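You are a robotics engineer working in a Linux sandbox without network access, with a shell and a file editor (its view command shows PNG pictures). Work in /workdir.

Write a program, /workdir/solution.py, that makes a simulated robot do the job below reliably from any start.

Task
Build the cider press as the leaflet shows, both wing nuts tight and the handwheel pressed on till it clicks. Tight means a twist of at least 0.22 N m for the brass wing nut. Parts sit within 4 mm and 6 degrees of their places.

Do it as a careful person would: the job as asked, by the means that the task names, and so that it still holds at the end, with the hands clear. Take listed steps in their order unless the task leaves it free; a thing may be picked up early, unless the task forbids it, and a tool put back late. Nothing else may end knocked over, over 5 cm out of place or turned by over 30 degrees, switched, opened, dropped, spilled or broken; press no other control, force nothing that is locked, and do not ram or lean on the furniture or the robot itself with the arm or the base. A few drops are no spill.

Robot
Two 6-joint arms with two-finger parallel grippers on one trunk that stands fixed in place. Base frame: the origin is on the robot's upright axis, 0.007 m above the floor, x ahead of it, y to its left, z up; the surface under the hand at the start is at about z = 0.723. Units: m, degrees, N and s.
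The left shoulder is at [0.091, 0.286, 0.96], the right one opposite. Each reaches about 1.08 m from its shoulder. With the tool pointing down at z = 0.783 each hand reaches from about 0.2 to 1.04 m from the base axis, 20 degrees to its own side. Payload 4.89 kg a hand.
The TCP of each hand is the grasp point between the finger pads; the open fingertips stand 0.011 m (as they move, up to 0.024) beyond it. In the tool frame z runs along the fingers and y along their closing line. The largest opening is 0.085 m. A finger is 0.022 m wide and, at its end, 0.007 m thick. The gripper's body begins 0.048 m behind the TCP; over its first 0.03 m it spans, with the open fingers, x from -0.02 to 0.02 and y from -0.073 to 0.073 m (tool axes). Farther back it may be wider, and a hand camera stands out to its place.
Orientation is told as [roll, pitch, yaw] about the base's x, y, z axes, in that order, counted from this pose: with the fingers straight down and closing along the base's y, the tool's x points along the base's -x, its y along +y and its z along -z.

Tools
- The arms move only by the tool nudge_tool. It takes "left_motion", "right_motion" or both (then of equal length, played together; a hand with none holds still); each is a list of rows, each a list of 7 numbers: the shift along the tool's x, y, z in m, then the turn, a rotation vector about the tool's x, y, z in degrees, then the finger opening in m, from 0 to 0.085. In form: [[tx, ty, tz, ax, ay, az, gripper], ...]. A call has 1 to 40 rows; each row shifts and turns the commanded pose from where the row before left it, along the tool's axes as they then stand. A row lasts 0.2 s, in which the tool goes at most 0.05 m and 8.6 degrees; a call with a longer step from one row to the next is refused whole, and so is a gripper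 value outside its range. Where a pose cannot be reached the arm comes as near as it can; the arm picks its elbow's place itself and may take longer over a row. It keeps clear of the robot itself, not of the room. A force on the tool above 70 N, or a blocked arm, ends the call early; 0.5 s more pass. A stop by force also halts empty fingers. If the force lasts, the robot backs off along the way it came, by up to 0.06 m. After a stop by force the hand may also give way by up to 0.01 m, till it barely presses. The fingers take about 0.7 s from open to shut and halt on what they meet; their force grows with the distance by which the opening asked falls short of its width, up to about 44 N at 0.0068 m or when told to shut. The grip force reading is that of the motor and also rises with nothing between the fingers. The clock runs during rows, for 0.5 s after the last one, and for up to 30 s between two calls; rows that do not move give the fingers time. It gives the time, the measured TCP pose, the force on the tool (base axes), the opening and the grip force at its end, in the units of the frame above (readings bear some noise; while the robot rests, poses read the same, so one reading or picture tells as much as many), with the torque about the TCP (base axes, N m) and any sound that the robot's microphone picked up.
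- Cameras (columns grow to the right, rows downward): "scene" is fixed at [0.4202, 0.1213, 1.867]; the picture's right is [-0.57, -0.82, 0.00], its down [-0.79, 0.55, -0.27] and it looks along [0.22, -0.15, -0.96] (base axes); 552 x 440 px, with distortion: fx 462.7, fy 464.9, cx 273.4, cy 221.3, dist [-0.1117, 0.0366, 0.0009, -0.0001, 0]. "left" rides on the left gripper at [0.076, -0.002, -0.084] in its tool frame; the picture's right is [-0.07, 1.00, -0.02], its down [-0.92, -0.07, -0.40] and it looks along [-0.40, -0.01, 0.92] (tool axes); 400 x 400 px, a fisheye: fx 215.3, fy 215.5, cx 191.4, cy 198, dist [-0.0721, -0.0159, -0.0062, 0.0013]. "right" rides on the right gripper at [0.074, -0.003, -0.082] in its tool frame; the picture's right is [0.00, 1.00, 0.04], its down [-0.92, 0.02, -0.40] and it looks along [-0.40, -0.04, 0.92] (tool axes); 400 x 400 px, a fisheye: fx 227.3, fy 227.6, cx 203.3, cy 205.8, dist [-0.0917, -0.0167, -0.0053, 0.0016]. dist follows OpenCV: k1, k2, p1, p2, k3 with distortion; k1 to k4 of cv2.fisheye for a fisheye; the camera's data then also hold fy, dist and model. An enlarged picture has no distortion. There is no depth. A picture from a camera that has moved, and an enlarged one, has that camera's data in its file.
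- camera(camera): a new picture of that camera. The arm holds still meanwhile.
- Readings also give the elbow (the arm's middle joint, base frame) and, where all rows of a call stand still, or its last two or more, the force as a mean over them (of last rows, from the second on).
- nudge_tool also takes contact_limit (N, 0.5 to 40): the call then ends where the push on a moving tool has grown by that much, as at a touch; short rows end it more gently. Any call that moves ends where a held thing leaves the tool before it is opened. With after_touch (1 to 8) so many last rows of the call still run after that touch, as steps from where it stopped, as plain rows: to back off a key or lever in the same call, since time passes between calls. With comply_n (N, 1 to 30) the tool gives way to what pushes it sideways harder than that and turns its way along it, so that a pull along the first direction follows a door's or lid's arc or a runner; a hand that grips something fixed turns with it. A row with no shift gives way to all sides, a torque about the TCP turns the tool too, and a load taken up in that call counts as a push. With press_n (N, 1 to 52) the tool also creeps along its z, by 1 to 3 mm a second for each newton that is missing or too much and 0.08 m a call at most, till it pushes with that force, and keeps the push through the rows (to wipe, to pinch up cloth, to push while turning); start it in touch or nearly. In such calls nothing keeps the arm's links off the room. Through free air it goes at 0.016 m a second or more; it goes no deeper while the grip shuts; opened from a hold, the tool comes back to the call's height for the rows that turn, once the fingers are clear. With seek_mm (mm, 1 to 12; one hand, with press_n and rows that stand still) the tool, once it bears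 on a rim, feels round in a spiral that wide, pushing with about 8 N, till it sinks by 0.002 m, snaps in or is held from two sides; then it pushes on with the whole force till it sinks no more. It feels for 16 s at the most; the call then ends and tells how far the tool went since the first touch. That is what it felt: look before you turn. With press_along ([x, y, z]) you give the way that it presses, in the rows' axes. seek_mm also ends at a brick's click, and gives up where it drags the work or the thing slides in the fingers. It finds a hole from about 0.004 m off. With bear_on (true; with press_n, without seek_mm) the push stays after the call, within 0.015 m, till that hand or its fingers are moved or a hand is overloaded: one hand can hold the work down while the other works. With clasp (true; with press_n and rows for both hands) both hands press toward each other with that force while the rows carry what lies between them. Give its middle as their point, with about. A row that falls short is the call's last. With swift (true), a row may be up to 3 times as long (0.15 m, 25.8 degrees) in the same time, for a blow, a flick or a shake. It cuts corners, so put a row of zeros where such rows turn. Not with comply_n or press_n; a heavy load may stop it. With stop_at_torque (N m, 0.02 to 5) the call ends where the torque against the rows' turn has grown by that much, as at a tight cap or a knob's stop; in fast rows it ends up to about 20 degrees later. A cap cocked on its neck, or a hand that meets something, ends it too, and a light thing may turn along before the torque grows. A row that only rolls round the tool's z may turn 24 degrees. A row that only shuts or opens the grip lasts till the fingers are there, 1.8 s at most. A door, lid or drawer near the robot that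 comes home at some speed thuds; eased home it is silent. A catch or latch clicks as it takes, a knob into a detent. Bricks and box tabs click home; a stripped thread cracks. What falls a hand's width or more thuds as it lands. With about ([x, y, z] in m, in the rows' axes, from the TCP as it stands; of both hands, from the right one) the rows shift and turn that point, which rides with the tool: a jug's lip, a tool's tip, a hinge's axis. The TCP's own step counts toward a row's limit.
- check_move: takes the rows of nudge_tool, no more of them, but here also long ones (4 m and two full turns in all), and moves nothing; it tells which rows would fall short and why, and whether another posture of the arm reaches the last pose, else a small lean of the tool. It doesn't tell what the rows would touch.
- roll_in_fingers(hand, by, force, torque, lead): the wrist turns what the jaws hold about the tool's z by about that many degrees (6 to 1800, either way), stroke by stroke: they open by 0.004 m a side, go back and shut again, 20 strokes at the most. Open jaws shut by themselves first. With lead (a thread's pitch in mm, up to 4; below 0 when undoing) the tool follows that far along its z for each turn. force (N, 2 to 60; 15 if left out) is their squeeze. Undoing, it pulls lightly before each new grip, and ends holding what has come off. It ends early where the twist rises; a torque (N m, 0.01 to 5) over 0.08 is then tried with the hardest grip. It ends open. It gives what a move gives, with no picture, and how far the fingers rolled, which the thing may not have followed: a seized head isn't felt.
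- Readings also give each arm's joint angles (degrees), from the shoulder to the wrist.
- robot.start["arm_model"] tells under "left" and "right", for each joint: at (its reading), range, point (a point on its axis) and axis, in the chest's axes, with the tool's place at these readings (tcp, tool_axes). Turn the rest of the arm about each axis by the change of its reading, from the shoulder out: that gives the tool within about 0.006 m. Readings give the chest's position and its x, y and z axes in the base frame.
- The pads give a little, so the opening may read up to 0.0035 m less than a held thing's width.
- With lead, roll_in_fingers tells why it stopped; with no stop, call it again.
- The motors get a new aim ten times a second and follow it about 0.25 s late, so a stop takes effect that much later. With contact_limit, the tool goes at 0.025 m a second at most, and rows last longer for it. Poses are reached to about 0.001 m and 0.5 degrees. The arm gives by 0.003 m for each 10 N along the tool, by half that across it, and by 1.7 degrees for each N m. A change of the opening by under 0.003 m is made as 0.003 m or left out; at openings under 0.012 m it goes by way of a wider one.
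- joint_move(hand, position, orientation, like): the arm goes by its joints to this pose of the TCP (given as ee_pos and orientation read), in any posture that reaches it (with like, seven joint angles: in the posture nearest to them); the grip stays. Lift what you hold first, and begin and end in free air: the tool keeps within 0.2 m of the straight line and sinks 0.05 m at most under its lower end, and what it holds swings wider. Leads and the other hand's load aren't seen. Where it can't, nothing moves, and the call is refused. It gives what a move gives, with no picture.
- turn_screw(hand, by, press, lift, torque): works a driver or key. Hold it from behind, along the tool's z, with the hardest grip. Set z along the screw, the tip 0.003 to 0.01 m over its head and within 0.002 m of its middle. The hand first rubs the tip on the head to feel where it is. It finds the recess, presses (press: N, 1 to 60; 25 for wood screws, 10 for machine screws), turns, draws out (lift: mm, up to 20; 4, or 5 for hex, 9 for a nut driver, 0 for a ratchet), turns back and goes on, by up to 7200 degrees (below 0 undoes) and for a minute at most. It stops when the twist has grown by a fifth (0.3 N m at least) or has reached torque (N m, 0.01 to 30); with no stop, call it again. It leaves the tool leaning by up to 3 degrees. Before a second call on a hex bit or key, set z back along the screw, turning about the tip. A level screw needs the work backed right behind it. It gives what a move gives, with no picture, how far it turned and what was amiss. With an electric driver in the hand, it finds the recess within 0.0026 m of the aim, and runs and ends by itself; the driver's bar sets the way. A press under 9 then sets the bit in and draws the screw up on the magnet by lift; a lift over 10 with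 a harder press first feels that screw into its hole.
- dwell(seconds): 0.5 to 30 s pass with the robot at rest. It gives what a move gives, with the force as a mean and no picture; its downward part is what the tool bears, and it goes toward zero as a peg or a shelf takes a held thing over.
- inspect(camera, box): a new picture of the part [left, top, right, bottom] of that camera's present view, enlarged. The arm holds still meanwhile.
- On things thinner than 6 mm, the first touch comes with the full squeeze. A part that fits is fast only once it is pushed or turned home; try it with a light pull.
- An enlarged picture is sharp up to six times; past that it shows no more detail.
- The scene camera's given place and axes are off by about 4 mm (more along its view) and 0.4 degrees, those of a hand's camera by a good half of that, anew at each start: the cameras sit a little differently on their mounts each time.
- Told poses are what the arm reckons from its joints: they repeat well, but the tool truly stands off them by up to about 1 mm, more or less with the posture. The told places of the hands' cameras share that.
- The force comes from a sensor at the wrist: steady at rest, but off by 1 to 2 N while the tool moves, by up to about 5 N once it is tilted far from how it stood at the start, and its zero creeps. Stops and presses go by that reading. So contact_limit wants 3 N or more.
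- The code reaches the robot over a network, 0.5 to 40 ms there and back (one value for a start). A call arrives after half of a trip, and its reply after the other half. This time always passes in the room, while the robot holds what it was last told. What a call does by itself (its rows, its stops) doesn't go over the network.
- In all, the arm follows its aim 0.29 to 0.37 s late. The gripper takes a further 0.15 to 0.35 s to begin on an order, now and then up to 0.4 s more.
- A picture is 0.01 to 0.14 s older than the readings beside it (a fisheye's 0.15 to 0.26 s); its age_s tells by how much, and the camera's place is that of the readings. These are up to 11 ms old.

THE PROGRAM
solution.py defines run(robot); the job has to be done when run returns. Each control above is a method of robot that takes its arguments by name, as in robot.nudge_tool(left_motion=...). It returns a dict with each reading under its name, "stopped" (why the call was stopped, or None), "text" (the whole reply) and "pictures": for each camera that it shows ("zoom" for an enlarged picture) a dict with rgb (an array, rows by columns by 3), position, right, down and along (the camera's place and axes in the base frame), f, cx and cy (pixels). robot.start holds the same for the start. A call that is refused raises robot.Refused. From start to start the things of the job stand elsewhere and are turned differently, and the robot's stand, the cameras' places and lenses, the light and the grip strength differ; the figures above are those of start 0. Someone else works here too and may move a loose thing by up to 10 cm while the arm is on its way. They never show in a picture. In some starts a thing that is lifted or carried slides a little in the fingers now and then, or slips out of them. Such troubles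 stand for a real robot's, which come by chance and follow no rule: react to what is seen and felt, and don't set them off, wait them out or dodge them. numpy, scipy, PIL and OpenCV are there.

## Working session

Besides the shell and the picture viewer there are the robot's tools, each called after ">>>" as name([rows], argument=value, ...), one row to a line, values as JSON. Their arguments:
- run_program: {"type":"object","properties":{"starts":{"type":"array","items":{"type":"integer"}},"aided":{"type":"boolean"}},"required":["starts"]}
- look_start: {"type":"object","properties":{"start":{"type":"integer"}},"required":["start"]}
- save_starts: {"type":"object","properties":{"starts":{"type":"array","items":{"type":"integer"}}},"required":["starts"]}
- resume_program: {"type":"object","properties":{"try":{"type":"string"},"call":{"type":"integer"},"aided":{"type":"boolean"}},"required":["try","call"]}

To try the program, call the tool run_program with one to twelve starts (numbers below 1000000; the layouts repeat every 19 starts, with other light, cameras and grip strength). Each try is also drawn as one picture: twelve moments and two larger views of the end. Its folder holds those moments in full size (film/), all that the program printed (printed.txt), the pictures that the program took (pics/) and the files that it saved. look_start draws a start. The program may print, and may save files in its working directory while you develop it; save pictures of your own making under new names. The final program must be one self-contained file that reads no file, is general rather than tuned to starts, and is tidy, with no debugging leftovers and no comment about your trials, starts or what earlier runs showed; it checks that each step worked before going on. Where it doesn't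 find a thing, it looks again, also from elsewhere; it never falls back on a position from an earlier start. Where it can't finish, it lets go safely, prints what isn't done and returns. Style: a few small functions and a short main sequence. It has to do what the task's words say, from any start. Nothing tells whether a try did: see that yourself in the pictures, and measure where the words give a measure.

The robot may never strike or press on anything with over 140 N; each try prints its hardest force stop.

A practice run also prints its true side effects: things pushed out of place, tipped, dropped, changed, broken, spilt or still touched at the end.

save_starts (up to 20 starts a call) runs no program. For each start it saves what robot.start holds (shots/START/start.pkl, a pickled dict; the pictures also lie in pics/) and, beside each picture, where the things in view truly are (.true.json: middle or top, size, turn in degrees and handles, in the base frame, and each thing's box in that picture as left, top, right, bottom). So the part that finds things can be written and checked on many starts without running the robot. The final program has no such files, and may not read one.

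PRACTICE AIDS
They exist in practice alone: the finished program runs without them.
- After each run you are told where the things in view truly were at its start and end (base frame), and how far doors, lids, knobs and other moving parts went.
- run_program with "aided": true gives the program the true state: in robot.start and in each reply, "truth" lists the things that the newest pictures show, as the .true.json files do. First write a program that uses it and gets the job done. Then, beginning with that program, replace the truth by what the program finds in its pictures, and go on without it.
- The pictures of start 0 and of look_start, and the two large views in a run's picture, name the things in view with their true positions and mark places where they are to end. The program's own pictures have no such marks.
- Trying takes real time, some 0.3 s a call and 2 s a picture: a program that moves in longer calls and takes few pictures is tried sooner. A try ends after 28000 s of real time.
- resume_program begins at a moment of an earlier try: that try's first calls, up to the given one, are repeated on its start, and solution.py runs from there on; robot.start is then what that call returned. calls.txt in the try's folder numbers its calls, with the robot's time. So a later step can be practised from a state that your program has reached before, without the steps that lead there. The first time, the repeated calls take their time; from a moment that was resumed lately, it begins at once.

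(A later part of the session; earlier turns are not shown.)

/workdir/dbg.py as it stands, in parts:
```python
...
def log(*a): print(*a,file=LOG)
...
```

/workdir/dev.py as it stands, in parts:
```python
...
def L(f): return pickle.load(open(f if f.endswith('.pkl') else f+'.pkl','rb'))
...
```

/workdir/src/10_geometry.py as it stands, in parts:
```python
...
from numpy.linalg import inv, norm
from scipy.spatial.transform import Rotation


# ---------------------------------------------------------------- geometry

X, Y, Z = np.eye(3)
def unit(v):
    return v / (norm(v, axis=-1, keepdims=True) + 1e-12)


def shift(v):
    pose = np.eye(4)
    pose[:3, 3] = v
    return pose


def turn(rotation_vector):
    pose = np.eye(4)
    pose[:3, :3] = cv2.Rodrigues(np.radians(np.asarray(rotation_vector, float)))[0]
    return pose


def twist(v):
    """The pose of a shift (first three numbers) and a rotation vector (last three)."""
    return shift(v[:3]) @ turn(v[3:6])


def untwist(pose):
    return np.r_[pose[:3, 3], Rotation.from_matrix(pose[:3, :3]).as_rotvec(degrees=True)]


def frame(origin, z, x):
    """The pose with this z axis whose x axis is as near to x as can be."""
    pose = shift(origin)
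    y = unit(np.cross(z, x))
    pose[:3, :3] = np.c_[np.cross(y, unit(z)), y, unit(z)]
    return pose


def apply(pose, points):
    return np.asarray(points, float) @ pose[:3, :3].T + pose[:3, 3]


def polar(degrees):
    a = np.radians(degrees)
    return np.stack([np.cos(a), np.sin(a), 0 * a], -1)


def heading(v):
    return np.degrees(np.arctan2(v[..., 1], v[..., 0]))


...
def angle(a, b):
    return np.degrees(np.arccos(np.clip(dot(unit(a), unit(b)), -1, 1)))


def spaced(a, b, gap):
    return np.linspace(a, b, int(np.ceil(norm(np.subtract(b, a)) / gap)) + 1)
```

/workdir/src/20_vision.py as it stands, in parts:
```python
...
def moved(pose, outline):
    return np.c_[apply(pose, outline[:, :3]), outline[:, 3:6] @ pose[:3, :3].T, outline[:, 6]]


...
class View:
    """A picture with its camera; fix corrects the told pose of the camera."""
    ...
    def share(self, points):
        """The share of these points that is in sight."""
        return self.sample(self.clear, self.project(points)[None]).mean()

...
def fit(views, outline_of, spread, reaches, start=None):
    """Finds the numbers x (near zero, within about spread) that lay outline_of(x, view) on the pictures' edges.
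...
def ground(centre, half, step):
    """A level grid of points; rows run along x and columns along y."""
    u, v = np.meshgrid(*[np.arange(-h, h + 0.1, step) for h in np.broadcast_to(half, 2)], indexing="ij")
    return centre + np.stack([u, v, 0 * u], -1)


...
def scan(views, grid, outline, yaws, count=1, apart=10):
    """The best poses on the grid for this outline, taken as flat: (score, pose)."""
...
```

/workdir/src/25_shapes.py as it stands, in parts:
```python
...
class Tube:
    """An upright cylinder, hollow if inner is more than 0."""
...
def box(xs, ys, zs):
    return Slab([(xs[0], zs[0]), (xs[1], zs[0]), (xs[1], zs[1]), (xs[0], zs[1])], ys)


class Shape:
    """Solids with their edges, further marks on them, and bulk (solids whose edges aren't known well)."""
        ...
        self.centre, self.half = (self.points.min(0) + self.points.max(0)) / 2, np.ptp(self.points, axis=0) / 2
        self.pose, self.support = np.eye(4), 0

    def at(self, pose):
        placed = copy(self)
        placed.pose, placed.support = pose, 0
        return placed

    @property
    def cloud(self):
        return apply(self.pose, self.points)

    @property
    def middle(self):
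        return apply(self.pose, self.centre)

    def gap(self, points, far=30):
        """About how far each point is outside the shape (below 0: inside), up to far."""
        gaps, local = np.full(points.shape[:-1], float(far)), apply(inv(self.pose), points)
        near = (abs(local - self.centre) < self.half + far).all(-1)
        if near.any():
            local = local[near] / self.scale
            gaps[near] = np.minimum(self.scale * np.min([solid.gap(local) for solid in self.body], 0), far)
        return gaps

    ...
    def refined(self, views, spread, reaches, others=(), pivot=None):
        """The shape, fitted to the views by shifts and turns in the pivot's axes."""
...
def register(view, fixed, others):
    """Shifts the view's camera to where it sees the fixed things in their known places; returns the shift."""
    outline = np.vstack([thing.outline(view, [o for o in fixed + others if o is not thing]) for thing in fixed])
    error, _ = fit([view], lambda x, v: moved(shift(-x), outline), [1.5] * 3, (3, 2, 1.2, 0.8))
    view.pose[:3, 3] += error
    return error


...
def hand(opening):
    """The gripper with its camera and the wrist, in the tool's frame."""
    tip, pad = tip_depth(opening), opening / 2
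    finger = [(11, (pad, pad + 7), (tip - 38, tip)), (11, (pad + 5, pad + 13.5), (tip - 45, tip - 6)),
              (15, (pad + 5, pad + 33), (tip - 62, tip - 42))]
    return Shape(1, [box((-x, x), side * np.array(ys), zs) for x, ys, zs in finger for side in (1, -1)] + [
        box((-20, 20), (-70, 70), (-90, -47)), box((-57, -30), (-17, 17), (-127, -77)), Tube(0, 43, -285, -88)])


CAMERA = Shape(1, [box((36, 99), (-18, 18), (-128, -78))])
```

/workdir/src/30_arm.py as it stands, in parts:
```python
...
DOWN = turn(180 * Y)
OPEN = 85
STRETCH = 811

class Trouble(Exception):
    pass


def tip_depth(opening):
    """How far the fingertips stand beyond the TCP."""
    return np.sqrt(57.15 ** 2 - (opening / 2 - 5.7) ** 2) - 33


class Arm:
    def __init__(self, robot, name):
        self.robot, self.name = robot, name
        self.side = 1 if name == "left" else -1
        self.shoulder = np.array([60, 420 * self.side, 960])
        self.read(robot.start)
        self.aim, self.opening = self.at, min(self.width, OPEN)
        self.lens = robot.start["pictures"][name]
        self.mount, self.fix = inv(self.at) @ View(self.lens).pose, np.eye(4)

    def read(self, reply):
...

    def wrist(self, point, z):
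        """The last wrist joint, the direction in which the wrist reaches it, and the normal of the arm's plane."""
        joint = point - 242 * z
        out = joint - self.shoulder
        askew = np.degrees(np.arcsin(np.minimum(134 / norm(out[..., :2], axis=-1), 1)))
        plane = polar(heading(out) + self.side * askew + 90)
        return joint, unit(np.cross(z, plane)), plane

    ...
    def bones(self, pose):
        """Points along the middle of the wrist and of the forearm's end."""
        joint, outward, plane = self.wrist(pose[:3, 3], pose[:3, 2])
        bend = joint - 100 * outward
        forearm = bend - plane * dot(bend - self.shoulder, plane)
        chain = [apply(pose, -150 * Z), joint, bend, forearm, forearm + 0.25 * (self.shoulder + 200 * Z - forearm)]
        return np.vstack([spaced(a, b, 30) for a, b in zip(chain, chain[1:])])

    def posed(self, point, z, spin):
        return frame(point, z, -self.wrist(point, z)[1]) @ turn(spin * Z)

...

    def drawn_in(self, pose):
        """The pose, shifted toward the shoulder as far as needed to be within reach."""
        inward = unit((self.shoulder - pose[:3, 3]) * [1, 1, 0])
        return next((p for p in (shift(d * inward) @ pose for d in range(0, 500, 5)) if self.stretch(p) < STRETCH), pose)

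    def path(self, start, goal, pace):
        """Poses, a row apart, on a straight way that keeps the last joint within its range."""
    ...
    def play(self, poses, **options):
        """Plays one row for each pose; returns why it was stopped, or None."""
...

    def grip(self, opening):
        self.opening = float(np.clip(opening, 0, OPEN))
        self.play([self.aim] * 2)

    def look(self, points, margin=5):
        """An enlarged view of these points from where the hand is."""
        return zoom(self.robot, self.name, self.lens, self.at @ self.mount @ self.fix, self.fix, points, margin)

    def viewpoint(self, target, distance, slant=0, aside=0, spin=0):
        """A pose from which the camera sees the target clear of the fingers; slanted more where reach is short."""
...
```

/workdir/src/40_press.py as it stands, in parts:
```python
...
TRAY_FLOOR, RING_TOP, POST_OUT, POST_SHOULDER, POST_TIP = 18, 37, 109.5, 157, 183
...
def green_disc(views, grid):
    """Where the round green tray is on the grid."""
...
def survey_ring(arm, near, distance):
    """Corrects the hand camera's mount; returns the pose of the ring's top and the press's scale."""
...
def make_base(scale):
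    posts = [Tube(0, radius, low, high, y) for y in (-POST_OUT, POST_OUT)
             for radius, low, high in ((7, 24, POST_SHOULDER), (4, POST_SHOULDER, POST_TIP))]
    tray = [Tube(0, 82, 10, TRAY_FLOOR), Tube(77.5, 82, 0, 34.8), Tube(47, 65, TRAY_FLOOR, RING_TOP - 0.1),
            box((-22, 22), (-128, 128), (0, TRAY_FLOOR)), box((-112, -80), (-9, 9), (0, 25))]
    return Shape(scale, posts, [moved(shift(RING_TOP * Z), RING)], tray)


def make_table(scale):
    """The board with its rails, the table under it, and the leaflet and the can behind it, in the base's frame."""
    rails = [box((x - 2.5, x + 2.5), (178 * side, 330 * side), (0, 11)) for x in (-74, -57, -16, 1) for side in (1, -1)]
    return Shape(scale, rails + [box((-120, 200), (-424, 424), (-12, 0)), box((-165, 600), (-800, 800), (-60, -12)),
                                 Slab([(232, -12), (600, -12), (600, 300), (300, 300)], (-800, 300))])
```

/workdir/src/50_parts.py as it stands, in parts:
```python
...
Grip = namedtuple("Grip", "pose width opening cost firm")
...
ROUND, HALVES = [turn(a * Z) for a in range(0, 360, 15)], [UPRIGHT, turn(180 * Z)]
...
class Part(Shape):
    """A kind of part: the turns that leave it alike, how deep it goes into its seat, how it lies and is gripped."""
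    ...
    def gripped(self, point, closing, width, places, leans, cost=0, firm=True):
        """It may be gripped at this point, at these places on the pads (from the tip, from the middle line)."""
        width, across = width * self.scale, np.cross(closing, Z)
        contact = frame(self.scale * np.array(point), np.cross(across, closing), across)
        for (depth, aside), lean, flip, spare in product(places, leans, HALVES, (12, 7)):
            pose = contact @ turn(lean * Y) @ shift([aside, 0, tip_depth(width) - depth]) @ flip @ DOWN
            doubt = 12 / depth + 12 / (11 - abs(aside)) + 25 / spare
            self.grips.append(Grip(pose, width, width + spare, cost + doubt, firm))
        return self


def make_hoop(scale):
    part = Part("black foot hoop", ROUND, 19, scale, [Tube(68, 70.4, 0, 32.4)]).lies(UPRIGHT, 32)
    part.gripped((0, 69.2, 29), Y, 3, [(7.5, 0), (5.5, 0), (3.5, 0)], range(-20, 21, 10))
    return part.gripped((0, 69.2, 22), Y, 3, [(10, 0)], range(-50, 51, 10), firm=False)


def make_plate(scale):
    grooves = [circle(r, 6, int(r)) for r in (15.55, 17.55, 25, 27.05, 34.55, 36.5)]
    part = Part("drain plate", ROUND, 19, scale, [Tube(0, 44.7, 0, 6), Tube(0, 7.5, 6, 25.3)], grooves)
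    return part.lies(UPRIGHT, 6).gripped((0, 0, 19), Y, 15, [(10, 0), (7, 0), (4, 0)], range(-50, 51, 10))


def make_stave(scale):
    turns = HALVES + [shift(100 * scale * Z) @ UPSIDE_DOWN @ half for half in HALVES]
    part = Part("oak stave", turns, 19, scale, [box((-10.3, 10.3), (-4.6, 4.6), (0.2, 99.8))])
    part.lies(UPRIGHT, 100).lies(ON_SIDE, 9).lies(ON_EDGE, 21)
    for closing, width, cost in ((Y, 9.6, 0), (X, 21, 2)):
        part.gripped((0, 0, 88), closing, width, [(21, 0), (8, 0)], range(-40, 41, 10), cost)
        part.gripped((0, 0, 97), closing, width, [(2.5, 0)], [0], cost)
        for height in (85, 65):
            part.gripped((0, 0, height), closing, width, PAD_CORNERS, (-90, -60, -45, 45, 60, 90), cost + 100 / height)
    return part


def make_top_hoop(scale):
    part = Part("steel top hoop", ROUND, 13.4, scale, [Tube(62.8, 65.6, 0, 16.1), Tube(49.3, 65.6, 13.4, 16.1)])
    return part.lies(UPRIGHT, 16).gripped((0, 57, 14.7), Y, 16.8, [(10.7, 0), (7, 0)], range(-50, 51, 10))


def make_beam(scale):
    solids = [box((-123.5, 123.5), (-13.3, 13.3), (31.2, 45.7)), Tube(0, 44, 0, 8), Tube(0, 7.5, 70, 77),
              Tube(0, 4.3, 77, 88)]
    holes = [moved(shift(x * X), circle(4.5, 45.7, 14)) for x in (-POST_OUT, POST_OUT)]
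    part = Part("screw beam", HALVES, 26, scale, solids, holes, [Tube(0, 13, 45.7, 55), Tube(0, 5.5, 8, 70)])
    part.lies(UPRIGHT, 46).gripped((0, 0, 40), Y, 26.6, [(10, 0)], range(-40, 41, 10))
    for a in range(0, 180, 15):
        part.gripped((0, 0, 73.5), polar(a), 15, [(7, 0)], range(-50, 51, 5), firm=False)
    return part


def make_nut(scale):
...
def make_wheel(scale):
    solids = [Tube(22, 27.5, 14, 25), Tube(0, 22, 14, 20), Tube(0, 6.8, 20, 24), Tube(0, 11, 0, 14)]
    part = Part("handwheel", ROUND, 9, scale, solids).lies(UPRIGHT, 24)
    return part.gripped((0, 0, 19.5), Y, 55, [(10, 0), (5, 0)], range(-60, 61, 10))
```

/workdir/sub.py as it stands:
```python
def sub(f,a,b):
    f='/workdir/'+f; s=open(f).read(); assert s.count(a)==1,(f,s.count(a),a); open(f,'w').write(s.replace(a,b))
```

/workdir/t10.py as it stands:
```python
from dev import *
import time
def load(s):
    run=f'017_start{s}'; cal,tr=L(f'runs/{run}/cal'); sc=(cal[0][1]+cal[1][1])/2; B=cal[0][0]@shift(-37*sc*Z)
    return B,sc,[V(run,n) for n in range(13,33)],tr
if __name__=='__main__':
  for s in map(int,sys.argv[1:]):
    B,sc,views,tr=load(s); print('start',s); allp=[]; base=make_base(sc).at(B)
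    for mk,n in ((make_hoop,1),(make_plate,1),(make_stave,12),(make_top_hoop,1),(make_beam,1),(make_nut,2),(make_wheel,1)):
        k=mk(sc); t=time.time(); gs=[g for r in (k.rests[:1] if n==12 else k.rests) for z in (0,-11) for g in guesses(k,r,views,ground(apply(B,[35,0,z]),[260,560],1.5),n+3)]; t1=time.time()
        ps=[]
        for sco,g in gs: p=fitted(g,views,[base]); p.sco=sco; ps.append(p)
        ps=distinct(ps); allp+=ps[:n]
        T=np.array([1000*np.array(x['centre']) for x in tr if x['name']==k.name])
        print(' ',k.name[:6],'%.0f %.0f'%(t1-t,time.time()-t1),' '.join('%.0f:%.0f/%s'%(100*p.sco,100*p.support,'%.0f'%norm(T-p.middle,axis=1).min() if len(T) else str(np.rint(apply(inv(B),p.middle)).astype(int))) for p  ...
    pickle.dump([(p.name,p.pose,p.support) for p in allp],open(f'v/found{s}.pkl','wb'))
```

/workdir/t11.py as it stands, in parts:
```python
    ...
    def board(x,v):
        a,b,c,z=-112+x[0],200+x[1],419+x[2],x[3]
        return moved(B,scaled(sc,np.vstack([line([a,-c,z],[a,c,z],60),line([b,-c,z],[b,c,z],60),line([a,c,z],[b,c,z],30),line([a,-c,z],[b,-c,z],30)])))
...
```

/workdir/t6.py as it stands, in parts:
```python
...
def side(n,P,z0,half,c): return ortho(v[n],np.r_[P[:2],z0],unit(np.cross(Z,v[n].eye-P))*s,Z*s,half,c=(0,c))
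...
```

View /workdir/v/m.png

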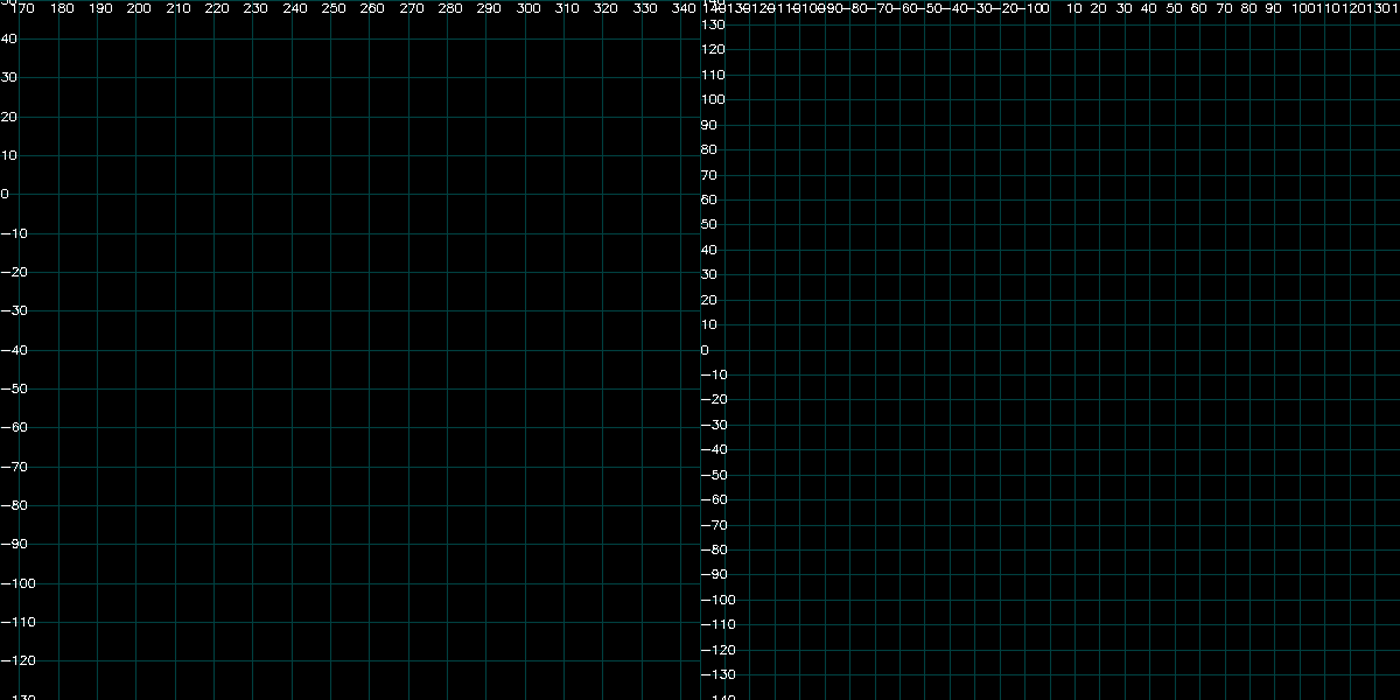

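```bash
cd /workdir && export OMP_NUM_THREADS=1 && python3 - <<'E'
from sub import sub
sub('src/10_geometry.py','from scipy.spatial.transform','from scipy.spatial import cKDTree\nfrom scipy.spatial.transform')
sub('src/40_press.py','''    rails = [box((x - 2.5, x + 2.5), (178 * side, 330 * side), (0, 11)) for x in (-74, -57, -16, 1) for side in (1, -1)]
    return Shape(scale, rails + [box((-120, 200), (-424, 424), (-12, 0)),''','''    rails = [box((x - 2.7, x + 2.7), ys, (0, 10)) for x in (-74, -57, -16.5, 0.5) for ys in ((178, 330), (-330, -178))]
    return Shape(scale, rails + [box((-112, 200), (-419, 419), (-12, 0)),''')
sub('src/25_shapes.py','Tube(0, 43, -285, -88)','Tube(0, 43, -140, -88)')
sub('src/25_shapes.py','''    error, _ = fit([view], lambda x, v: moved(shift(-x), outline), [1.5] * 3, (3, 2, 1.2, 0.8))
''','''    error, (share,) = fit([view], lambda x, v: moved(shift(-x), outline), [1.5] * 3, (3, 2, 1.2, 0.8))
    if share < 0.25:
        raise Trouble("the press isn't where it was")
''')
sub('src/30_arm.py','''class Trouble(Exception):
    pass


''','')
sub('src/10_geometry.py','''# ---------------------------------------------------------------- geometry
''','''class Trouble(Exception):
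    """A step didn't go as it should."""


# ---------------------------------------------------------------- geometry
''')
sub('src/30_arm.py','''        self.aim, self.opening = self.at, min(self.width, OPEN)
''','''        self.aim, self.opening, self.held = self.at, min(self.width, OPEN), None
        self.home = shift([520, 480 * self.side, 1100]) @ DOWN
''')
sub('src/30_arm.py','''    def wrist(self, point, z):''','''    @property
    def hand(self):
        return hand(round(self.width)).at(self.at)

    def load(self, pose):
        """The held part, were the hand at this pose."""
        return self.held.at(pose @ self.held.pose)

    def wrist(self, point, z):''')
sub('src/30_arm.py','''    def drawn_in(self, pose):
        """The pose, shifted toward the shoulder as far as needed to be within reach."""
        inward = unit((self.shoulder - pose[:3, 3]) * [1, 1, 0])
        return next((p for p in (shift(d * inward) @ pose for d in range(0, 500, 5)) if self.stretch(p) < STRETCH), pose)
''','''    def ascent(self, pose, rise):
        """Poses from this one upward, drawn toward the shoulder where they would be out of reach."""
        inward = np.arange(0, 300, 3)[:, None] * unit((self.shoulder - pose[:3, 3]) * [1, 1, 0])
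        shifts = spaced(0 * Z, rise * Z, 25)[:, None] + inward
        poses = np.tile(pose, shifts.shape[:2] + (1, 1))
        poses[..., :3, 3] += shifts
        return [row[within.argmax()] for row, within in zip(poses, self.stretch(poses) < STRETCH)]
''')
sub('src/30_arm.py','''    def grip(self, opening):''','''    def go(self, *goals, **options):
        """Moves, and makes sure that the hand has arrived."""
        stopped = self.move(*goals, **options)
        if stopped or norm(untwist(inv(goals[-1]) @ self.at)) > 4:
            raise Trouble(f"the {self.name} hand didn't arrive ({stopped or 'out of reach'})")

    def roll(self, by, step, **options):
        return self.play([self.aim @ turn(a * Z) for a in spaced(0, by, step)[1:]], **options)

    def grip(self, opening):''')
sub('src/50_parts.py','''        part.gripped((0, 0, 73.5), polar(a), 15, [(7, 0)], range(-50, 51, 5), firm=False)''','''        part.gripped((0, 0, 73.5), polar(a), 15, [(7, 0)], range(-60, 61, 5), 10)''')
sub('src/50_parts.py','''Part("handwheel", ROUND, 9,''','''Part("handwheel", ROUND, 11,''')
sub('src/50_parts.py','''self.grips.append(Grip(pose, width, width + spare, cost + doubt, firm))''','''self.grips.append(Grip(pose, round(width), round(width) + spare, cost + doubt, firm))''')
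sub('src/50_parts.py','''[(21, 0), (8, 0)], range(-40, 41, 10), cost)''','''[(21, 0), (8, 0)], range(-40, 41, 5), cost)''')
E
cat > src/55_find.py <<'E'
# ---------------------------------------------------------------- finding things

ABOVE = namedtuple("Camera", "eye")(2000 * Z)


class Bench:
    """What is known of the work place: the table, the press as far as it is built, and the loose parts."""

    def __init__(self, robot):
        self.arms = [Arm(robot, "left"), Arm(robot, "right")]
        self.robot, self.table, self.base, self.built, self.loose = robot, None, None, [], []

    def things(self, but=None):
        return [thing for thing in [self.base] + self.built + self.loose if thing is not but]

    def cover(self, but=None):
        """All that may hide a thing from a camera."""
        return self.things(but) + [arm.hand for arm in self.arms]

    def nearer(self, point):
        return min(self.arms, key=lambda arm: norm(arm.shoulder - point))

    def other(self, arm):
        return self.arms[arm is self.arms[0]]


def survey(bench):
    """Finds the press's base, and with it the board on which it stands."""
    for arm in bench.arms:
        arm.move(arm.home)
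    scene = View(bench.robot.camera(camera="scene")["pictures"]["scene"])
    near, found = green_disc([scene], ground(np.array([800, 50, 778]), [300, 500], 3)), []
    for arm in bench.arms:
        ring, scale = survey_ring(arm, near, 360)
        found.append([*untwist(ring @ shift(-RING_TOP * scale * Z)), scale])
        arm.move(arm.home)
    *place, scale = np.mean(found, 0)
    bench.base, bench.table = make_base(scale).at(twist(place)), make_table(scale).at(twist(place))


def look_twice(bench, points, distance, aside):
    """Two views of these points from above, one from either side."""
    middle = points.mean(0)
    arm, views = bench.nearer(middle), []
    arm.opening = OPEN
    travel(bench, bench.other(arm), bench.other(arm).home)
    for way in (1, -1):
        travel(bench, arm, arm.viewpoint(middle, distance, 8, way * aside, -heading(middle - arm.shoulder)))
        views.append(arm.look(points, 12))
    return views


def sweep(bench, kinds):
    """Looks over the whole table for parts of these kinds (a kind is listed once for each part)."""
    views, found = [], []
    for y, x in product((440, 230, 0, -230, -440), (-60, 140)):
        views += look_twice(bench, ground(apply(bench.table.pose, [x, y, 50]), [95, 110], 5).reshape(-1, 3), 380, 13)
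    grid = ground(apply(bench.table.pose, 35 * X), [260, 560], 1.5)
    for kind in set(kinds):
        for rest, floor in product(kind.rests, (0, -11)):
            found += sightings(bench, kind, rest, views, grid + floor * Z, kinds.count(kind) + 3)
    bench.loose = []
    for quality, part in sorted(found, key=lambda sighting: -sighting[0]):
        wanted = [kind.name for kind in kinds].count(part.name) > len(named(bench.loose, part.name))
        if wanted and quality > 0.4 and not any(clash(part, thing) for thing in bench.things() + [bench.table]):
            bench.loose.append(part)


def sightings(bench, kind, rest, views, grid, count):
    """Where the views show something like the part lying this way on the grid: (quality, part)."""
    level = shift(-rest.level * Z) @ rest.pose
    outline = kind.at(level).outline(ABOVE)
    outline = outline[abs(outline[:, 2]) < 8]
    alike = sum(angle(rest.pose[2, :3], rest.pose[2, :3] @ t[:3, :3]) < 1 for t in kind.turns)
    yaws = [0] if alike == len(ROUND) else np.arange(0, 360 / alike, 220 / norm(outline[:, :2], axis=1).max())
    for score, pose in scan(views, grid + rest.level * Z, outline, yaws, count):
        part = kind.at(pose @ level)
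        seeing = [view for view in views if view.share(part.cloud) > 0.4]
        part = part.refined(seeing, [3, 3, 5, 8, 8, 8], (5, 4, 3, 2, 1.5), [bench.base] + bench.built)
        yield np.sqrt(max(score, 0) * part.support), part


def named(parts, name):
    return [part for part in parts if part.name == name]


def clash(part, thing):
    return np.mean(thing.gap(part.cloud + 2 * Z) < 0.5) > 0.2


def examine(bench, part):
    """Takes a closer look at a loose part."""
    views = look_twice(bench, part.cloud, 260, 22)
    seen = part.refined(views, [3, 3, 3, 8, 8, 8], (4, 3, 2, 1.5), bench.cover(part) + [bench.table])
    if seen.support < 0.4:
        raise Trouble(f"the {part.name} isn't where it was")
    bench.loose[bench.loose.index(part)] = seen
    return seen


E
cat > src/60_plan.py <<'E'
# ---------------------------------------------------------------- planning

Move = namedtuple("Move", "cost arm grip part start goal")
BACK = shift(-60 * Z)
CHANCE = np.random.default_rng(0)


class Room:
    """The free room between the things on the table."""

    def __init__(self, bench, but=None):
        self.table, self.points = bench.table, np.vstack([thing.cloud for thing in bench.things(but)])
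        self.tree = cKDTree(self.points)

    def gap(self, points):
        return min(self.tree.query(points, distance_upper_bound=80)[0].min(), self.table.gap(points, 80).min())

    def clearance(self, arm, pose, opening):
        fingers, camera = hand(opening).at(pose), CAMERA.at(pose)
        return min(self.table.gap(fingers.cloud).min() + 1.5, fingers.gap(self.points).min(),
                   self.table.gap(camera.cloud).min() - 5, camera.gap(self.points).min() - 5,
                   self.gap(arm.bones(pose)) - 55)

    def clearances(self, arm, part, grip):
        """Those met as the open hand comes to the part, and as the shut one rises with it."""
        pose = part.pose @ grip.pose
        for back in range(0, 61, 15):
            yield self.clearance(arm, pose @ shift(-back * Z), grip.opening)
            yield 8 * hand(grip.opening).at(pose @ shift(-back * Z)).gap(part.cloud).min()
        for raised in arm.ascent(pose, 125):
            yield self.clearance(arm, raised, grip.width)
            if norm(raised[:2, 3] - pose[:2, 3]) > 1:
                yield self.gap(part.at(raised @ inv(grip.pose)).cloud)

    def lets_pass(self, arm, pose):
        opening = round(arm.width if arm.held else arm.opening)
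        return self.clearance(arm, pose, opening) > 15 and (not arm.held or self.gap(arm.load(pose).cloud) > 15)


def travel(bench, arm, goal):
    """Takes the hand up, across at a height where the way is free, and down to the goal."""
    if norm(untwist(inv(goal) @ arm.at)) < 2:
        return
    room = Room(bench)
    for height in max(arm.aim[2, 3], goal[2, 3]) + np.arange(0, 300, 20):
        up, down = (arm.ascent(pose, height - pose[2, 3]) for pose in (arm.aim, goal))
        if all(room.lets_pass(arm, pose) for pose in up[-1:] + arm.path(up[-1], down[-1], 25)):
            break
    arm.go(*up, up[-1], down[-1], *down[::-1], rest=2)


def awkwardness(arm, poses, lift):
    """What it costs to bring the hand to these poses and to lift it straight up from there."""
    tilt, spin = angle(poses[..., :3, 2], -Z), abs(arm.spin(poses))
    stretch = np.max([arm.stretch(p) for p in (poses, shift(lift * Z) @ poses)], 0)
    cost = tilt / 10 + (tilt / 30) ** 2 + (spin / 120) ** 2 + np.maximum(stretch - 780, 0) / 10
    return np.where((tilt < 72) & (spin < 165) & (stretch < STRETCH), cost, np.inf)


def best_end(room, arm, part, grip, poses, costs, budget):
    """Of these poses of the part, the one at which the hand has the easiest time: (cost, pose)."""
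    best = budget, None
    for index in np.argsort(costs):
        if costs[index] >= best[0]:
            break
        cost = 0
        for clearance in room.clearances(arm, part.at(poses[index]), grip):
            cost = max(cost, costs[index] + (max(12 / clearance - 2, 0) if clearance > 2 else np.inf))
            if cost >= best[0]:
                break
        else:
            best = cost, poses[index]
    return best


def best_move(bench, parts, goals, firm):
    """The easiest way to bring one of these like parts to one of the goals in a single grip, or None."""
    best, kind = Move(np.inf, *[None] * 5), parts[0]
    grips = [grip for grip in kind.grips if grip.firm or not firm]
    holds, doubts = np.array([grip.pose for grip in grips])[:, None], np.array([grip.cost for grip in grips])
    ends = np.vstack([goal @ kind.turns for goal in goals])
    for part, arm in product(parts, bench.arms):
        room, starts = Room(bench, part), part.pose @ kind.turns
        taking = awkwardness(arm, starts @ holds, 30) + doubts[:, None] + norm(part.middle - bench.base.middle) / 200
        placing = {g: awkwardness(arm, ends @ holds[g], kind.entry + 8) for g in np.flatnonzero(taking.min(1) < best.cost)}
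        for g in sorted(placing, key=lambda g: taking[g].min() + placing[g].min()):
            if not taking[g].min() + placing[g].min() < best.cost:
                break
            take, start = best_end(room, arm, part, grips[g], starts, taking[g], best.cost - placing[g].min())
            if start is not None:
                place, goal = best_end(room, arm, part, grips[g], ends, placing[g], best.cost - take)
                if goal is not None:
                    best = Move(take + place, arm, grips[g], part, start, goal)
    return best if best.arm else None


def spare_places(bench, part, rests):
    """Poses in which the part could lie on a free spot of the board."""
    room = Room(bench, part)
    spots = [(x, side * y, 0) for x, y in ((60, 180), (60, 260), (60, 340), (130, 270), (-60, 375)) for side in (1, -1)]
    yaws = [0] if len(part.turns) == len(ROUND) else range(0, 180, 30)
    poses = [bench.table.pose @ shift(spot) @ turn(yaw * Z) @ rest.pose for spot, yaw, rest in product(spots, yaws, rests)]
    return [pose for pose in poses if room.tree.query(part.at(pose).cloud)[0].min() > 12
            and room.table.gap(part.at(pose).cloud + Z).min() > 0 and norm(part.at(pose).middle - part.middle) > 1]


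def plan(bench, parts, goal):
    """The next move toward the goal, and whether it gets there or only to a place from which another grip can."""
    move = best_move(bench, parts, [goal], True)
    if move:
        return move, True
    for part in parts:
        upright = spare_places(bench, part, part.rests[:1])
        for places in (upright, spare_places(bench, part, part.rests)):
            move = places and best_move(bench, [part], places, False)
            if move:
                return move, False
    raise Trouble(f"no hand can get at the {parts[0].name}")


E
cat > src/70_job.py <<'E'
# ---------------------------------------------------------------- handling parts

TIGHT = 0.45


def take(bench, move):
    """Picks the part up, after a last look that it is still there."""
    arm, grip, part = move.arm, move.grip, move.part.at(move.start)
    arm.opening = grip.opening
    travel(bench, arm, arm.ascent(part.pose @ grip.pose @ BACK, 0)[0])
    part = part.refined([arm.look(part.cloud, 10)], [2, 2, 0.3, 0.3, 0.3, 2], (4, 3, 2), bench.cover(move.part))
    if part.support < 0.35:
        raise Trouble(f"the {part.name} isn't where it was")
    pose = part.pose @ grip.pose
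    arm.move(pose @ shift(-30 * Z), pose, contact_limit=6)
    if norm(arm.at[:3, 3] - pose[:3, 3]) > 3:
        raise Trouble(f"the hand met something on its way to the {part.name}")
    arm.grip(0)
    if not -2.5 < arm.width - grip.width < 2:
        raise Trouble(f"the fingers didn't get the {part.name}")
    arm.held = part.at(inv(grip.pose))
    bench.loose.remove(move.part)


def let_go(arm, opening):
    arm.grip(opening)
    arm.held = None
    arm.move(*[arm.ascent(arm.aim @ shift(-back * Z), 0)[0] for back in (20, 40, 60)])


def set_down(bench, move):
    """Puts the held part down on the board."""
    arm = move.arm
    pose = move.goal @ inv(arm.held.pose)
    travel(bench, arm, shift(15 * Z) @ pose)
    arm.move(shift(-4 * Z) @ pose, pace=2, contact_limit=4)
    bench.loose.append(arm.held.at(move.goal))
    let_go(arm, move.grip.opening)


def watch(bench, arm):
    """Brings this hand's camera to where it sees the press from the side."""
    arm.opening = OPEN
    travel(bench, arm, arm.viewpoint(apply(bench.base.pose, 100 * Z), 430, 60))


def measure(bench, arm):
    """Finds with both hands' cameras how the held part sits in the fingers; returns how far the hand truly is off."""
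    part = arm.load(arm.at)
    views = [a.look(part.cloud, 25) for a in (arm, bench.other(arm))]
    exact = [bench.base] + named(bench.built, "screw beam")
    others = [thing for thing in bench.cover() if thing not in exact] + [part]
    error, _ = [shift(register(view, exact, others)) for view in views]
    tool = error @ arm.at
    part = arm.load(tool).refined(views, [3, 0.5, 3, 1, 3, 1], (5, 3, 2, 1), bench.cover(), tool)
    if part.support < 0.3:
        raise Trouble(f"the {part.name} isn't in the fingers as it should be")
    arm.held = part.at(inv(tool) @ part.pose)
    return error


def seat(bench, move, finish):
    """Lowers the held part into its seat; where it stands on the rim, lifts it and tries a little beside."""
    arm, hover = move.arm, shift((move.part.entry + 7) * Z)
    travel(bench, arm, arm.ascent(hover @ move.goal @ inv(arm.held.pose), 8)[-1])
    watch(bench, bench.other(arm))
    for attempt in range(10):
        error = measure(bench, arm)
        pose = shift(0.55 * attempt ** 0.5 * polar(137.5 * attempt)) @ inv(error) @ move.goal @ inv(arm.held.pose)
        arm.go(hover @ pose, pace=8, rest=2)
        arm.go(hover @ pose)
        arm.move(shift(-8 * Z) @ pose, pace=2, contact_limit=5)
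        if finish(bench, move, pose[2, 3]):
            return
        arm.go(hover @ pose, pace=8)
    raise Trouble(f"the {move.part.name} doesn't go in")


def leave(bench, move, depth):
    """Lets go of a part that has sunk to its depth."""
    if move.arm.at[2, 3] > depth + 3:
        return False
    let_go(move.arm, move.grip.opening)
    return True


def screw_tight(bench, move, depth):
    """Turns the wing nut down its stud, half a turn with each grip, till it is tight."""
    arm = move.arm
    axis = lambda: apply(arm.at, 30 * Z) + 0.1 * arm.force
    arm.play([arm.aim] * 3, press_n=5, comply_n=1.5)
    for stroke in range(18):
        before, start = axis(), arm.aim
        giving = {"press_n": 4, "comply_n": 1.5} if stroke < 2 else {"comply_n": 1.5} if stroke < 5 else {}
        stopped = arm.roll(180, 10 if stroke < 8 else 5, stop_at_torque=0.12, **giving)
        if stroke == 0 and arm.at[2, 3] > depth + 2:
            arm.go(shift(10 * Z) @ arm.aim)
            return False
        if stopped and twist_home(arm):
            let_go(arm, 20)
            return True
        centre = (before + axis()) / 2
        again = frame([*centre[:2], arm.at[2, 3] - 0.3 * (stroke >= 2)], -Z, -arm.at[:3, 0])
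        arm.grip(52)
        arm.roll(-180, 22)
        arm.go(again)
        arm.grip(0)
    raise Trouble("the wing nut doesn't get tight")


def twist_home(arm):
    """Turns on in small steps till the twist, read at rest, says tight."""
    while arm.spin(arm.aim) < 165:
        arm.play([arm.aim @ turn(2.5 * Z)] * 3)
        if abs(arm.torque[2]) > TIGHT:
            return True
    return False


def press_home(bench, move, depth):
    """Leaves the handwheel on its pin and presses on its middle with shut fingers till it clicks."""
    arm = move.arm
    if not leave(bench, move, depth + 3):
        return False
    top = apply(move.goal, 24 * move.part.scale * Z)
    outward = unit((top - arm.shoulder) * [1, 1, 0])
    for lean in range(0, 30, 3):
        z = unit(np.tan(np.radians(lean)) * outward - Z)
        pose = arm.posed(top + 4 * outward + 10 * Z - tip_depth(0) * z, z, 90)
        if arm.stretch(pose) < STRETCH:
            break
    arm.grip(0)
    arm.go(pose)
    arm.move(shift(-15 * Z) @ pose, pace=2, contact_limit=5)
    for force in (15, 25, 35, 45, 52):
        arm.play([arm.aim] * 6, press_n=force, press_along=(-arm.aim[2, :3]).tolist())
        if "snap" in arm.reply.get("heard", ""):
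            arm.aim = arm.at
            arm.go(*arm.ascent(arm.at, 40))
            return True
    raise Trouble("the handwheel doesn't click")


def check(bench, arm, part):
    """Makes sure with this hand's camera that the part is in its place, and follows the base if it has crept."""
    view = arm.look(np.vstack([bench.base.cloud, part.cloud]))
    error = shift(register(view, [bench.base], bench.cover(bench.base) + [part]))
    seen = part.refined([view], [1, 1, 0.3, 1, 1, 1], (3, 2), bench.cover())
    if seen.support < 0.0:
        raise Trouble(f"the {part.name} isn't in its place")
    bench.built.append(part)


def fit_part(bench, step):
    """Brings a part one grip nearer to its seat; tells whether it is there."""
    goal, parts = bench.base.pose @ step.seat, named(bench.loose, step.kind.name)
    if not parts:
        raise Trouble(f"no {step.kind.name} is in sight")
    part = plan(bench, parts, goal)[0].part if len(parts) > 1 else parts[0]
    move, final = plan(bench, [examine(bench, part)], goal)
    travel(bench, bench.other(move.arm), bench.other(move.arm).home)
    take(bench, move)
    if final:
        seat(bench, move, step.finish)
        check(bench, bench.other(move.arm), step.kind.at(move.goal))
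    else:
        set_down(bench, move)
    return final


E
cat > src/90_main.py <<'E'
# ---------------------------------------------------------------- the job

Step = namedtuple("Step", "kind seat finish")


def leaflet(bench):
    """The leaflet's steps, one for each part; of the staves' pockets, those hardest to reach come first."""
    scale, far_arm = bench.base.scale, bench.other(bench.nearer(bench.base.middle))
    place = lambda point, yaw=0: shift(scale * point) @ turn(yaw * Z)
    pockets = [place(55.25 * polar(a) + TRAY_FLOOR * Z, a + 90) for a in range(15, 360, 30)]
    pockets.sort(key=lambda pocket: -norm((bench.base.pose @ pocket)[:3, 3] - far_arm.shoulder))
    stave, nut = make_stave(scale), make_nut(scale)
    return [Step(make_hoop(scale), place(TRAY_FLOOR * Z), leave),
            Step(make_plate(scale), place(TRAY_FLOOR * Z), leave),
            *[Step(stave, pocket, leave) for pocket in pockets],
            Step(make_top_hoop(scale), place((TRAY_FLOOR + 100 - 13.4) * Z), leave),
            Step(make_beam(scale), place((POST_SHOULDER - 31.2) * Z, 90), leave),
            *[Step(nut, place(y * Y + (POST_TIP - 4.5) * Z, 90), screw_tight) for y in (POST_OUT, -POST_OUT)],
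            Step(make_wheel(scale), place((POST_SHOULDER + 45.8) * Z), press_home)]


def free_hands(bench):
    for arm in bench.arms:
        if arm.held or arm.opening < OPEN:
            let_go(arm, min(arm.width + 12, OPEN))


def build(bench, steps):
    sweep(bench, [step.kind for step in steps])
    troubles = 0
    while steps:
        try:
            if fit_part(bench, steps[0]):
                steps.pop(0)
        except Trouble as trouble:
            troubles += 1
            log("TROUBLE", trouble)
            if troubles > 3 or any(arm.held for arm in bench.arms):
                raise
            free_hands(bench)
            sweep(bench, [step.kind for step in steps])


def run(robot):
    bench = Bench(robot)
    try:
        survey(bench)
        build(bench, leaflet(bench))
    except Trouble as trouble:
        print("Not done:", trouble)
    for arm in bench.arms:
        if not arm.held:
            travel(bench, arm, arm.home)
E
cat > t12.py <<'E'
from t10 import *
exec(open('src/90_main.py').read())
class R: pass
def bench_of(s):
    B,sc,views,tr=load(s); r=R(); r.start=pickle.load(open('shots/0/start.pkl','rb')); b=Bench(r)
    b.base,b.table=make_base(sc).at(B),make_table(sc).at(B); steps=leaflet(b)
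    import dev
    try: b.loose=[next(st.kind for st in steps if st.kind.name==n).at(p) for n,p in L(f'v/loose{s}')]
    except Exception:
        it=iter([views]+[[]]*20); dev.look_twice=lambda *a:next(it); t=time.time(); sweep(b,[st.kind for st in steps]); print('sweep %.0f s'%(time.time()-t),len(b.loose),[round(p.support,2) for p in b.loose])
        pickle.dump([(p.name,p.pose) for p in b.loose],open(f'v/loose{s}.pkl','wb'))
    return b,steps
def desc(m): 
    a,c=m.start@m.grip.pose,m.goal@m.grip.pose
    return '%s%s c%.0f w%d t%.0f/%.0f'%(m.part.name[:2],m.arm.name[0].upper(),m.cost,m.grip.width,angle(a[:3,2],-Z),angle(c[:3,2],-Z))
if __name__=='__main__':
  for s in map(int,sys.argv[1:]):
    b,steps=bench_of(s); out=[]
    for st in steps:
        for k in range(4):
            t=time.time()
            try: m,final=plan(b,named(b.loose,st.kind.name),b.base.pose@st.seat)
            except (Trouble,IndexError) as e: out.append('FAIL '+str(e)); break
            out.append(desc(m)+('' if final else ' REST')+(' %.0fs'%(time.time()-t) if time.time()-t>2 else '')); b.loose.remove(m.part); (b.built if final else b.loose).append(m.part.at(m.goal))
            if final: break
    print(s,b.base.pose[:2,3].round(),' | '.join(out),flush=True)
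E
(timeout 550 python3 t12.py 1 > v/a.txt 2>&1 &  timeout 550 python3 t12.py 26 2>&1 | tail -20; wait; tail -20 v/a.txt)
```

```text
sweep 25 s 19 [np.float64(0.69), np.float64(0.63), np.float64(0.73), np.float64(0.66), np.float64(0.78), np.float64(0.72), np.float64(0.82), np.float64(0.7), np.float64(0.58), np.float64(0.71), np.float64(0.68), np.float64(0.67), np.float64(0.74), np.float64(0.68), np.float64(0.71), np.float64(0.67), np.float64(0.63), np.float64(0.57), np.float64(0.35)]
26 [855.  62.] blL c9 w3 t1/0 | drL c9 w15 t8/10 | oaL c8 w9 t5/5 | oaL c13 w9 t10/10 9s | oaL c7 w9 t0/0 38s | oaR c17 w9 t20/20 13s | oaL c8 w9 t0/0 2s | oaR c14 w9 t10/10 8s | oaL c6 w9 t1/0 | oaR c35 w9 t60/60 66s | oaR c8 w9 t0/0 | oaR c9 w9 t5/5 | oaL c9 w9 t0/0 | FAIL no hand can get at the oak stave | stR c8 w16 t0/0 | scL c30 w15 t35/35 | wiR c32 w10 t24/64 REST 5s | wiL c12 w10 t16/0 REST 3s | wiR c7 w39 t0/0 REST | wiL c27 w39 t20/70 REST | wiR c11 w4 t0/0 | haR c10 w54 t17/20
sweep 24 s 19 [np.float64(0.74), np.float64(0.68), np.float64(0.72), np.float64(0.67), np.float64(0.71), np.float64(0.68), np.float64(0.69), np.float64(0.71), np.float64(0.52), np.float64(0.62), np.float64(0.69), np.float64(0.65), np.float64(0.67), np.float64(0.69), np.float64(0.62), np.float64(0.53), np.float64(0.45), np.float64(0.44), np.float64(0.53)]
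1 [777. 173.] blL c8 w3 t1/0 | drL c6 w15 t2/0 | oaL c6 w10 t0/0 | oaL c6 w10 t1/0 | oaL c7 w10 t1/0 | oaL c6 w10 t0/0 | oaL c7 w10 t1/0 | oaL c7 w10 t1/0 | oaL c9 w10 t0/0 | oaL c7 w10 t0/0 | oaR c9 w10 t10/10 | oaL c16 w10 t6/0 REST 18s | oaL c27 w10 t45/45 REST 11s | oaL c7 w10 t0/0 | FAIL no hand can get at the oak stave | FAIL no hand can get at the oak stave | stR c8 w17 t0/0 | scL c8 w27 t1/0 | wiR c12 w10 t10/0 REST 10s | wiL c23 w40 t62/30 REST 4s | wiR c27 w40 t40/50 REST 6s | wiL c10 w4 t0/0 | wiR c9 w4 t0/0 | haR c12 w56 t17/20
```

```bash
cd /workdir && export OMP_NUM_THREADS=1 && cat > t13.py <<'E'
from t12 import *
T=L('truth'); b,steps=bench_of(26)
for s in range(19):
    c=np.array(T[s]['base'])*1000
    f=lambda p:[a.stretch(shift(c+p)@DOWN) for a in b.arms]
    pk=np.array([f(55*polar(a)+136*Z) for a in range(15,360,30)])
    st=np.array([[a.stretch(shift(np.array(t['centre'])*1000+70*Z)@DOWN) for a in b.arms] for t in T[s]['things'] if 'stave' in t['name']])
    print(s,c.round(),'posts %.0f %.0f pin %.0f'%(min(f([0,110,227])),min(f([0,-110,227])),min(f([0,0,260]))),'pocket worst %.0f'%pk.min(1).max(),'n ok',(pk<811).sum(0),'staves ok',(st<811).sum(0))
for s in (1,26):
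    b,steps=bench_of(s); tr=load(s)[3]; C=np.array([1000*np.array(x['centre']) for x in tr if 'stave' in x['name']])
    print([(round(norm(C-p.middle,axis=1).min()),round(angle(p.pose[:3,2],Z)),*([] if norm(C-p.middle,axis=1).min()<9 else apply(inv(b.base.pose),p.middle).round().tolist())) for p in named(b.loose,'oak stave')])
    print([(apply(inv(b.base.pose),p.middle).round(),90-angle(p.pose[:3,:3].T,Z).round()) for p in named(b.loose,'wing nut')+named(b.loose,'handwheel')])
E
python3 t13.py
```

```text
0 [737. -18. 734.] posts 685 671 pin 730 pocket worst 745 n ok [12 12] staves ok [8 9]
1 [779. 180. 735.] posts 665 730 pin 703 pocket worst 718 n ok [12  4] staves ok [12  6]
2 [809.  75. 748.] posts 721 775 pin 770 pocket worst 786 n ok [12  6] staves ok [8 6]
3 [746.  75. 734.] posts 659 718 pin 712 pocket worst 727 n ok [12 12] staves ok [12  6]
4 [806.  33. 749.] posts 731 755 pin 786 pocket worst 802 n ok [12  8] staves ok [8 6]
5 [764. 153. 740.] posts 658 731 pin 700 pocket worst 714 n ok [12  6] staves ok [12  6]
6 [770. -42. 732.] posts 722 690 pin 745 pocket worst 762 n ok [12 12] staves ok [7 8]
7 [845.  63. 751.] posts 758 802 pin 807 pocket worst 824 n ok [9 4] staves ok [7 6]
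8 [800.  78. 748.] posts 712 769 pin 762 pocket worst 777 n ok [12  6] staves ok [8 6]
9 [767.  69. 740.] posts 682 734 pin 734 pocket worst 749 n ok [12 10] staves ok [11  6]
10 [767. -63. 751.] posts 736 688 pin 741 pocket worst 754 n ok [10 12] staves ok [6 8]
11 [737. 135. 737.] posts 636 716 pin 682 pocket worst 695 n ok [12  8] staves ok [12  6]
12 [758. -30. 740.] posts 710 687 pin 744 pocket worst 759 n ok [12 12] staves ok [7 8]
13 [737. 123. 739.] posts 639 722 pin 687 pocket worst 700 n ok [12  9] staves ok [12  6]
14 [839. 168. 736.] posts 723 788 pin 760 pocket worst 779 n ok [12  0] staves ok [9 6]
15 [746. 135. 747.] posts 648 727 pin 694 pocket worst 706 n ok [12  7] staves ok [11  6]
16 [818. 219. 748.] posts 700 753 pin 733 pocket worst 747 n ok [12  0] staves ok [12  6]
17 [752. 126. 737.] posts 652 733 pin 698 pocket worst 712 n ok [12  8] staves ok [12  6]
18 [821. -30. 743.] posts 765 744 pin 797 pocket worst 815 n ok [ 8 10] staves ok [6 7]
[(2, 1), (1, 1), (1, 0), (2, 0), (1, 0), (1, 1), (0, 0), (1, 1), (1, 0), (50, 91, -78.0, 284.0, 11.0), (265, 91, 229.0, -51.0, -0.0), (49, 89, -76.0, 231.0, 11.0)]
[(array([ -38., -408.,    6.]), array([-10.,  80.,   1.])), (array([-105.,  355.,    8.]), array([-14.,  76.,  -1.])), (array([ 174., -205.,   11.]), array([-4.,  3., 85.]))]
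[(1, 0), (0, 0), (2, 0), (1, 0), (2, 1), (1, 0), (2, 0), (1, 0), (1, 0), (1, 0), (2, 0), (53, 91, -61.0, -210.0, 11.0)]
[(array([ -75., -357.,    8.]), array([-13.,  77.,   2.])), (array([-105.,  261.,    8.]), array([16., 74., -2.])), (array([ 129., -198.,   11.]), array([-3.,  1., 87.]))]
```

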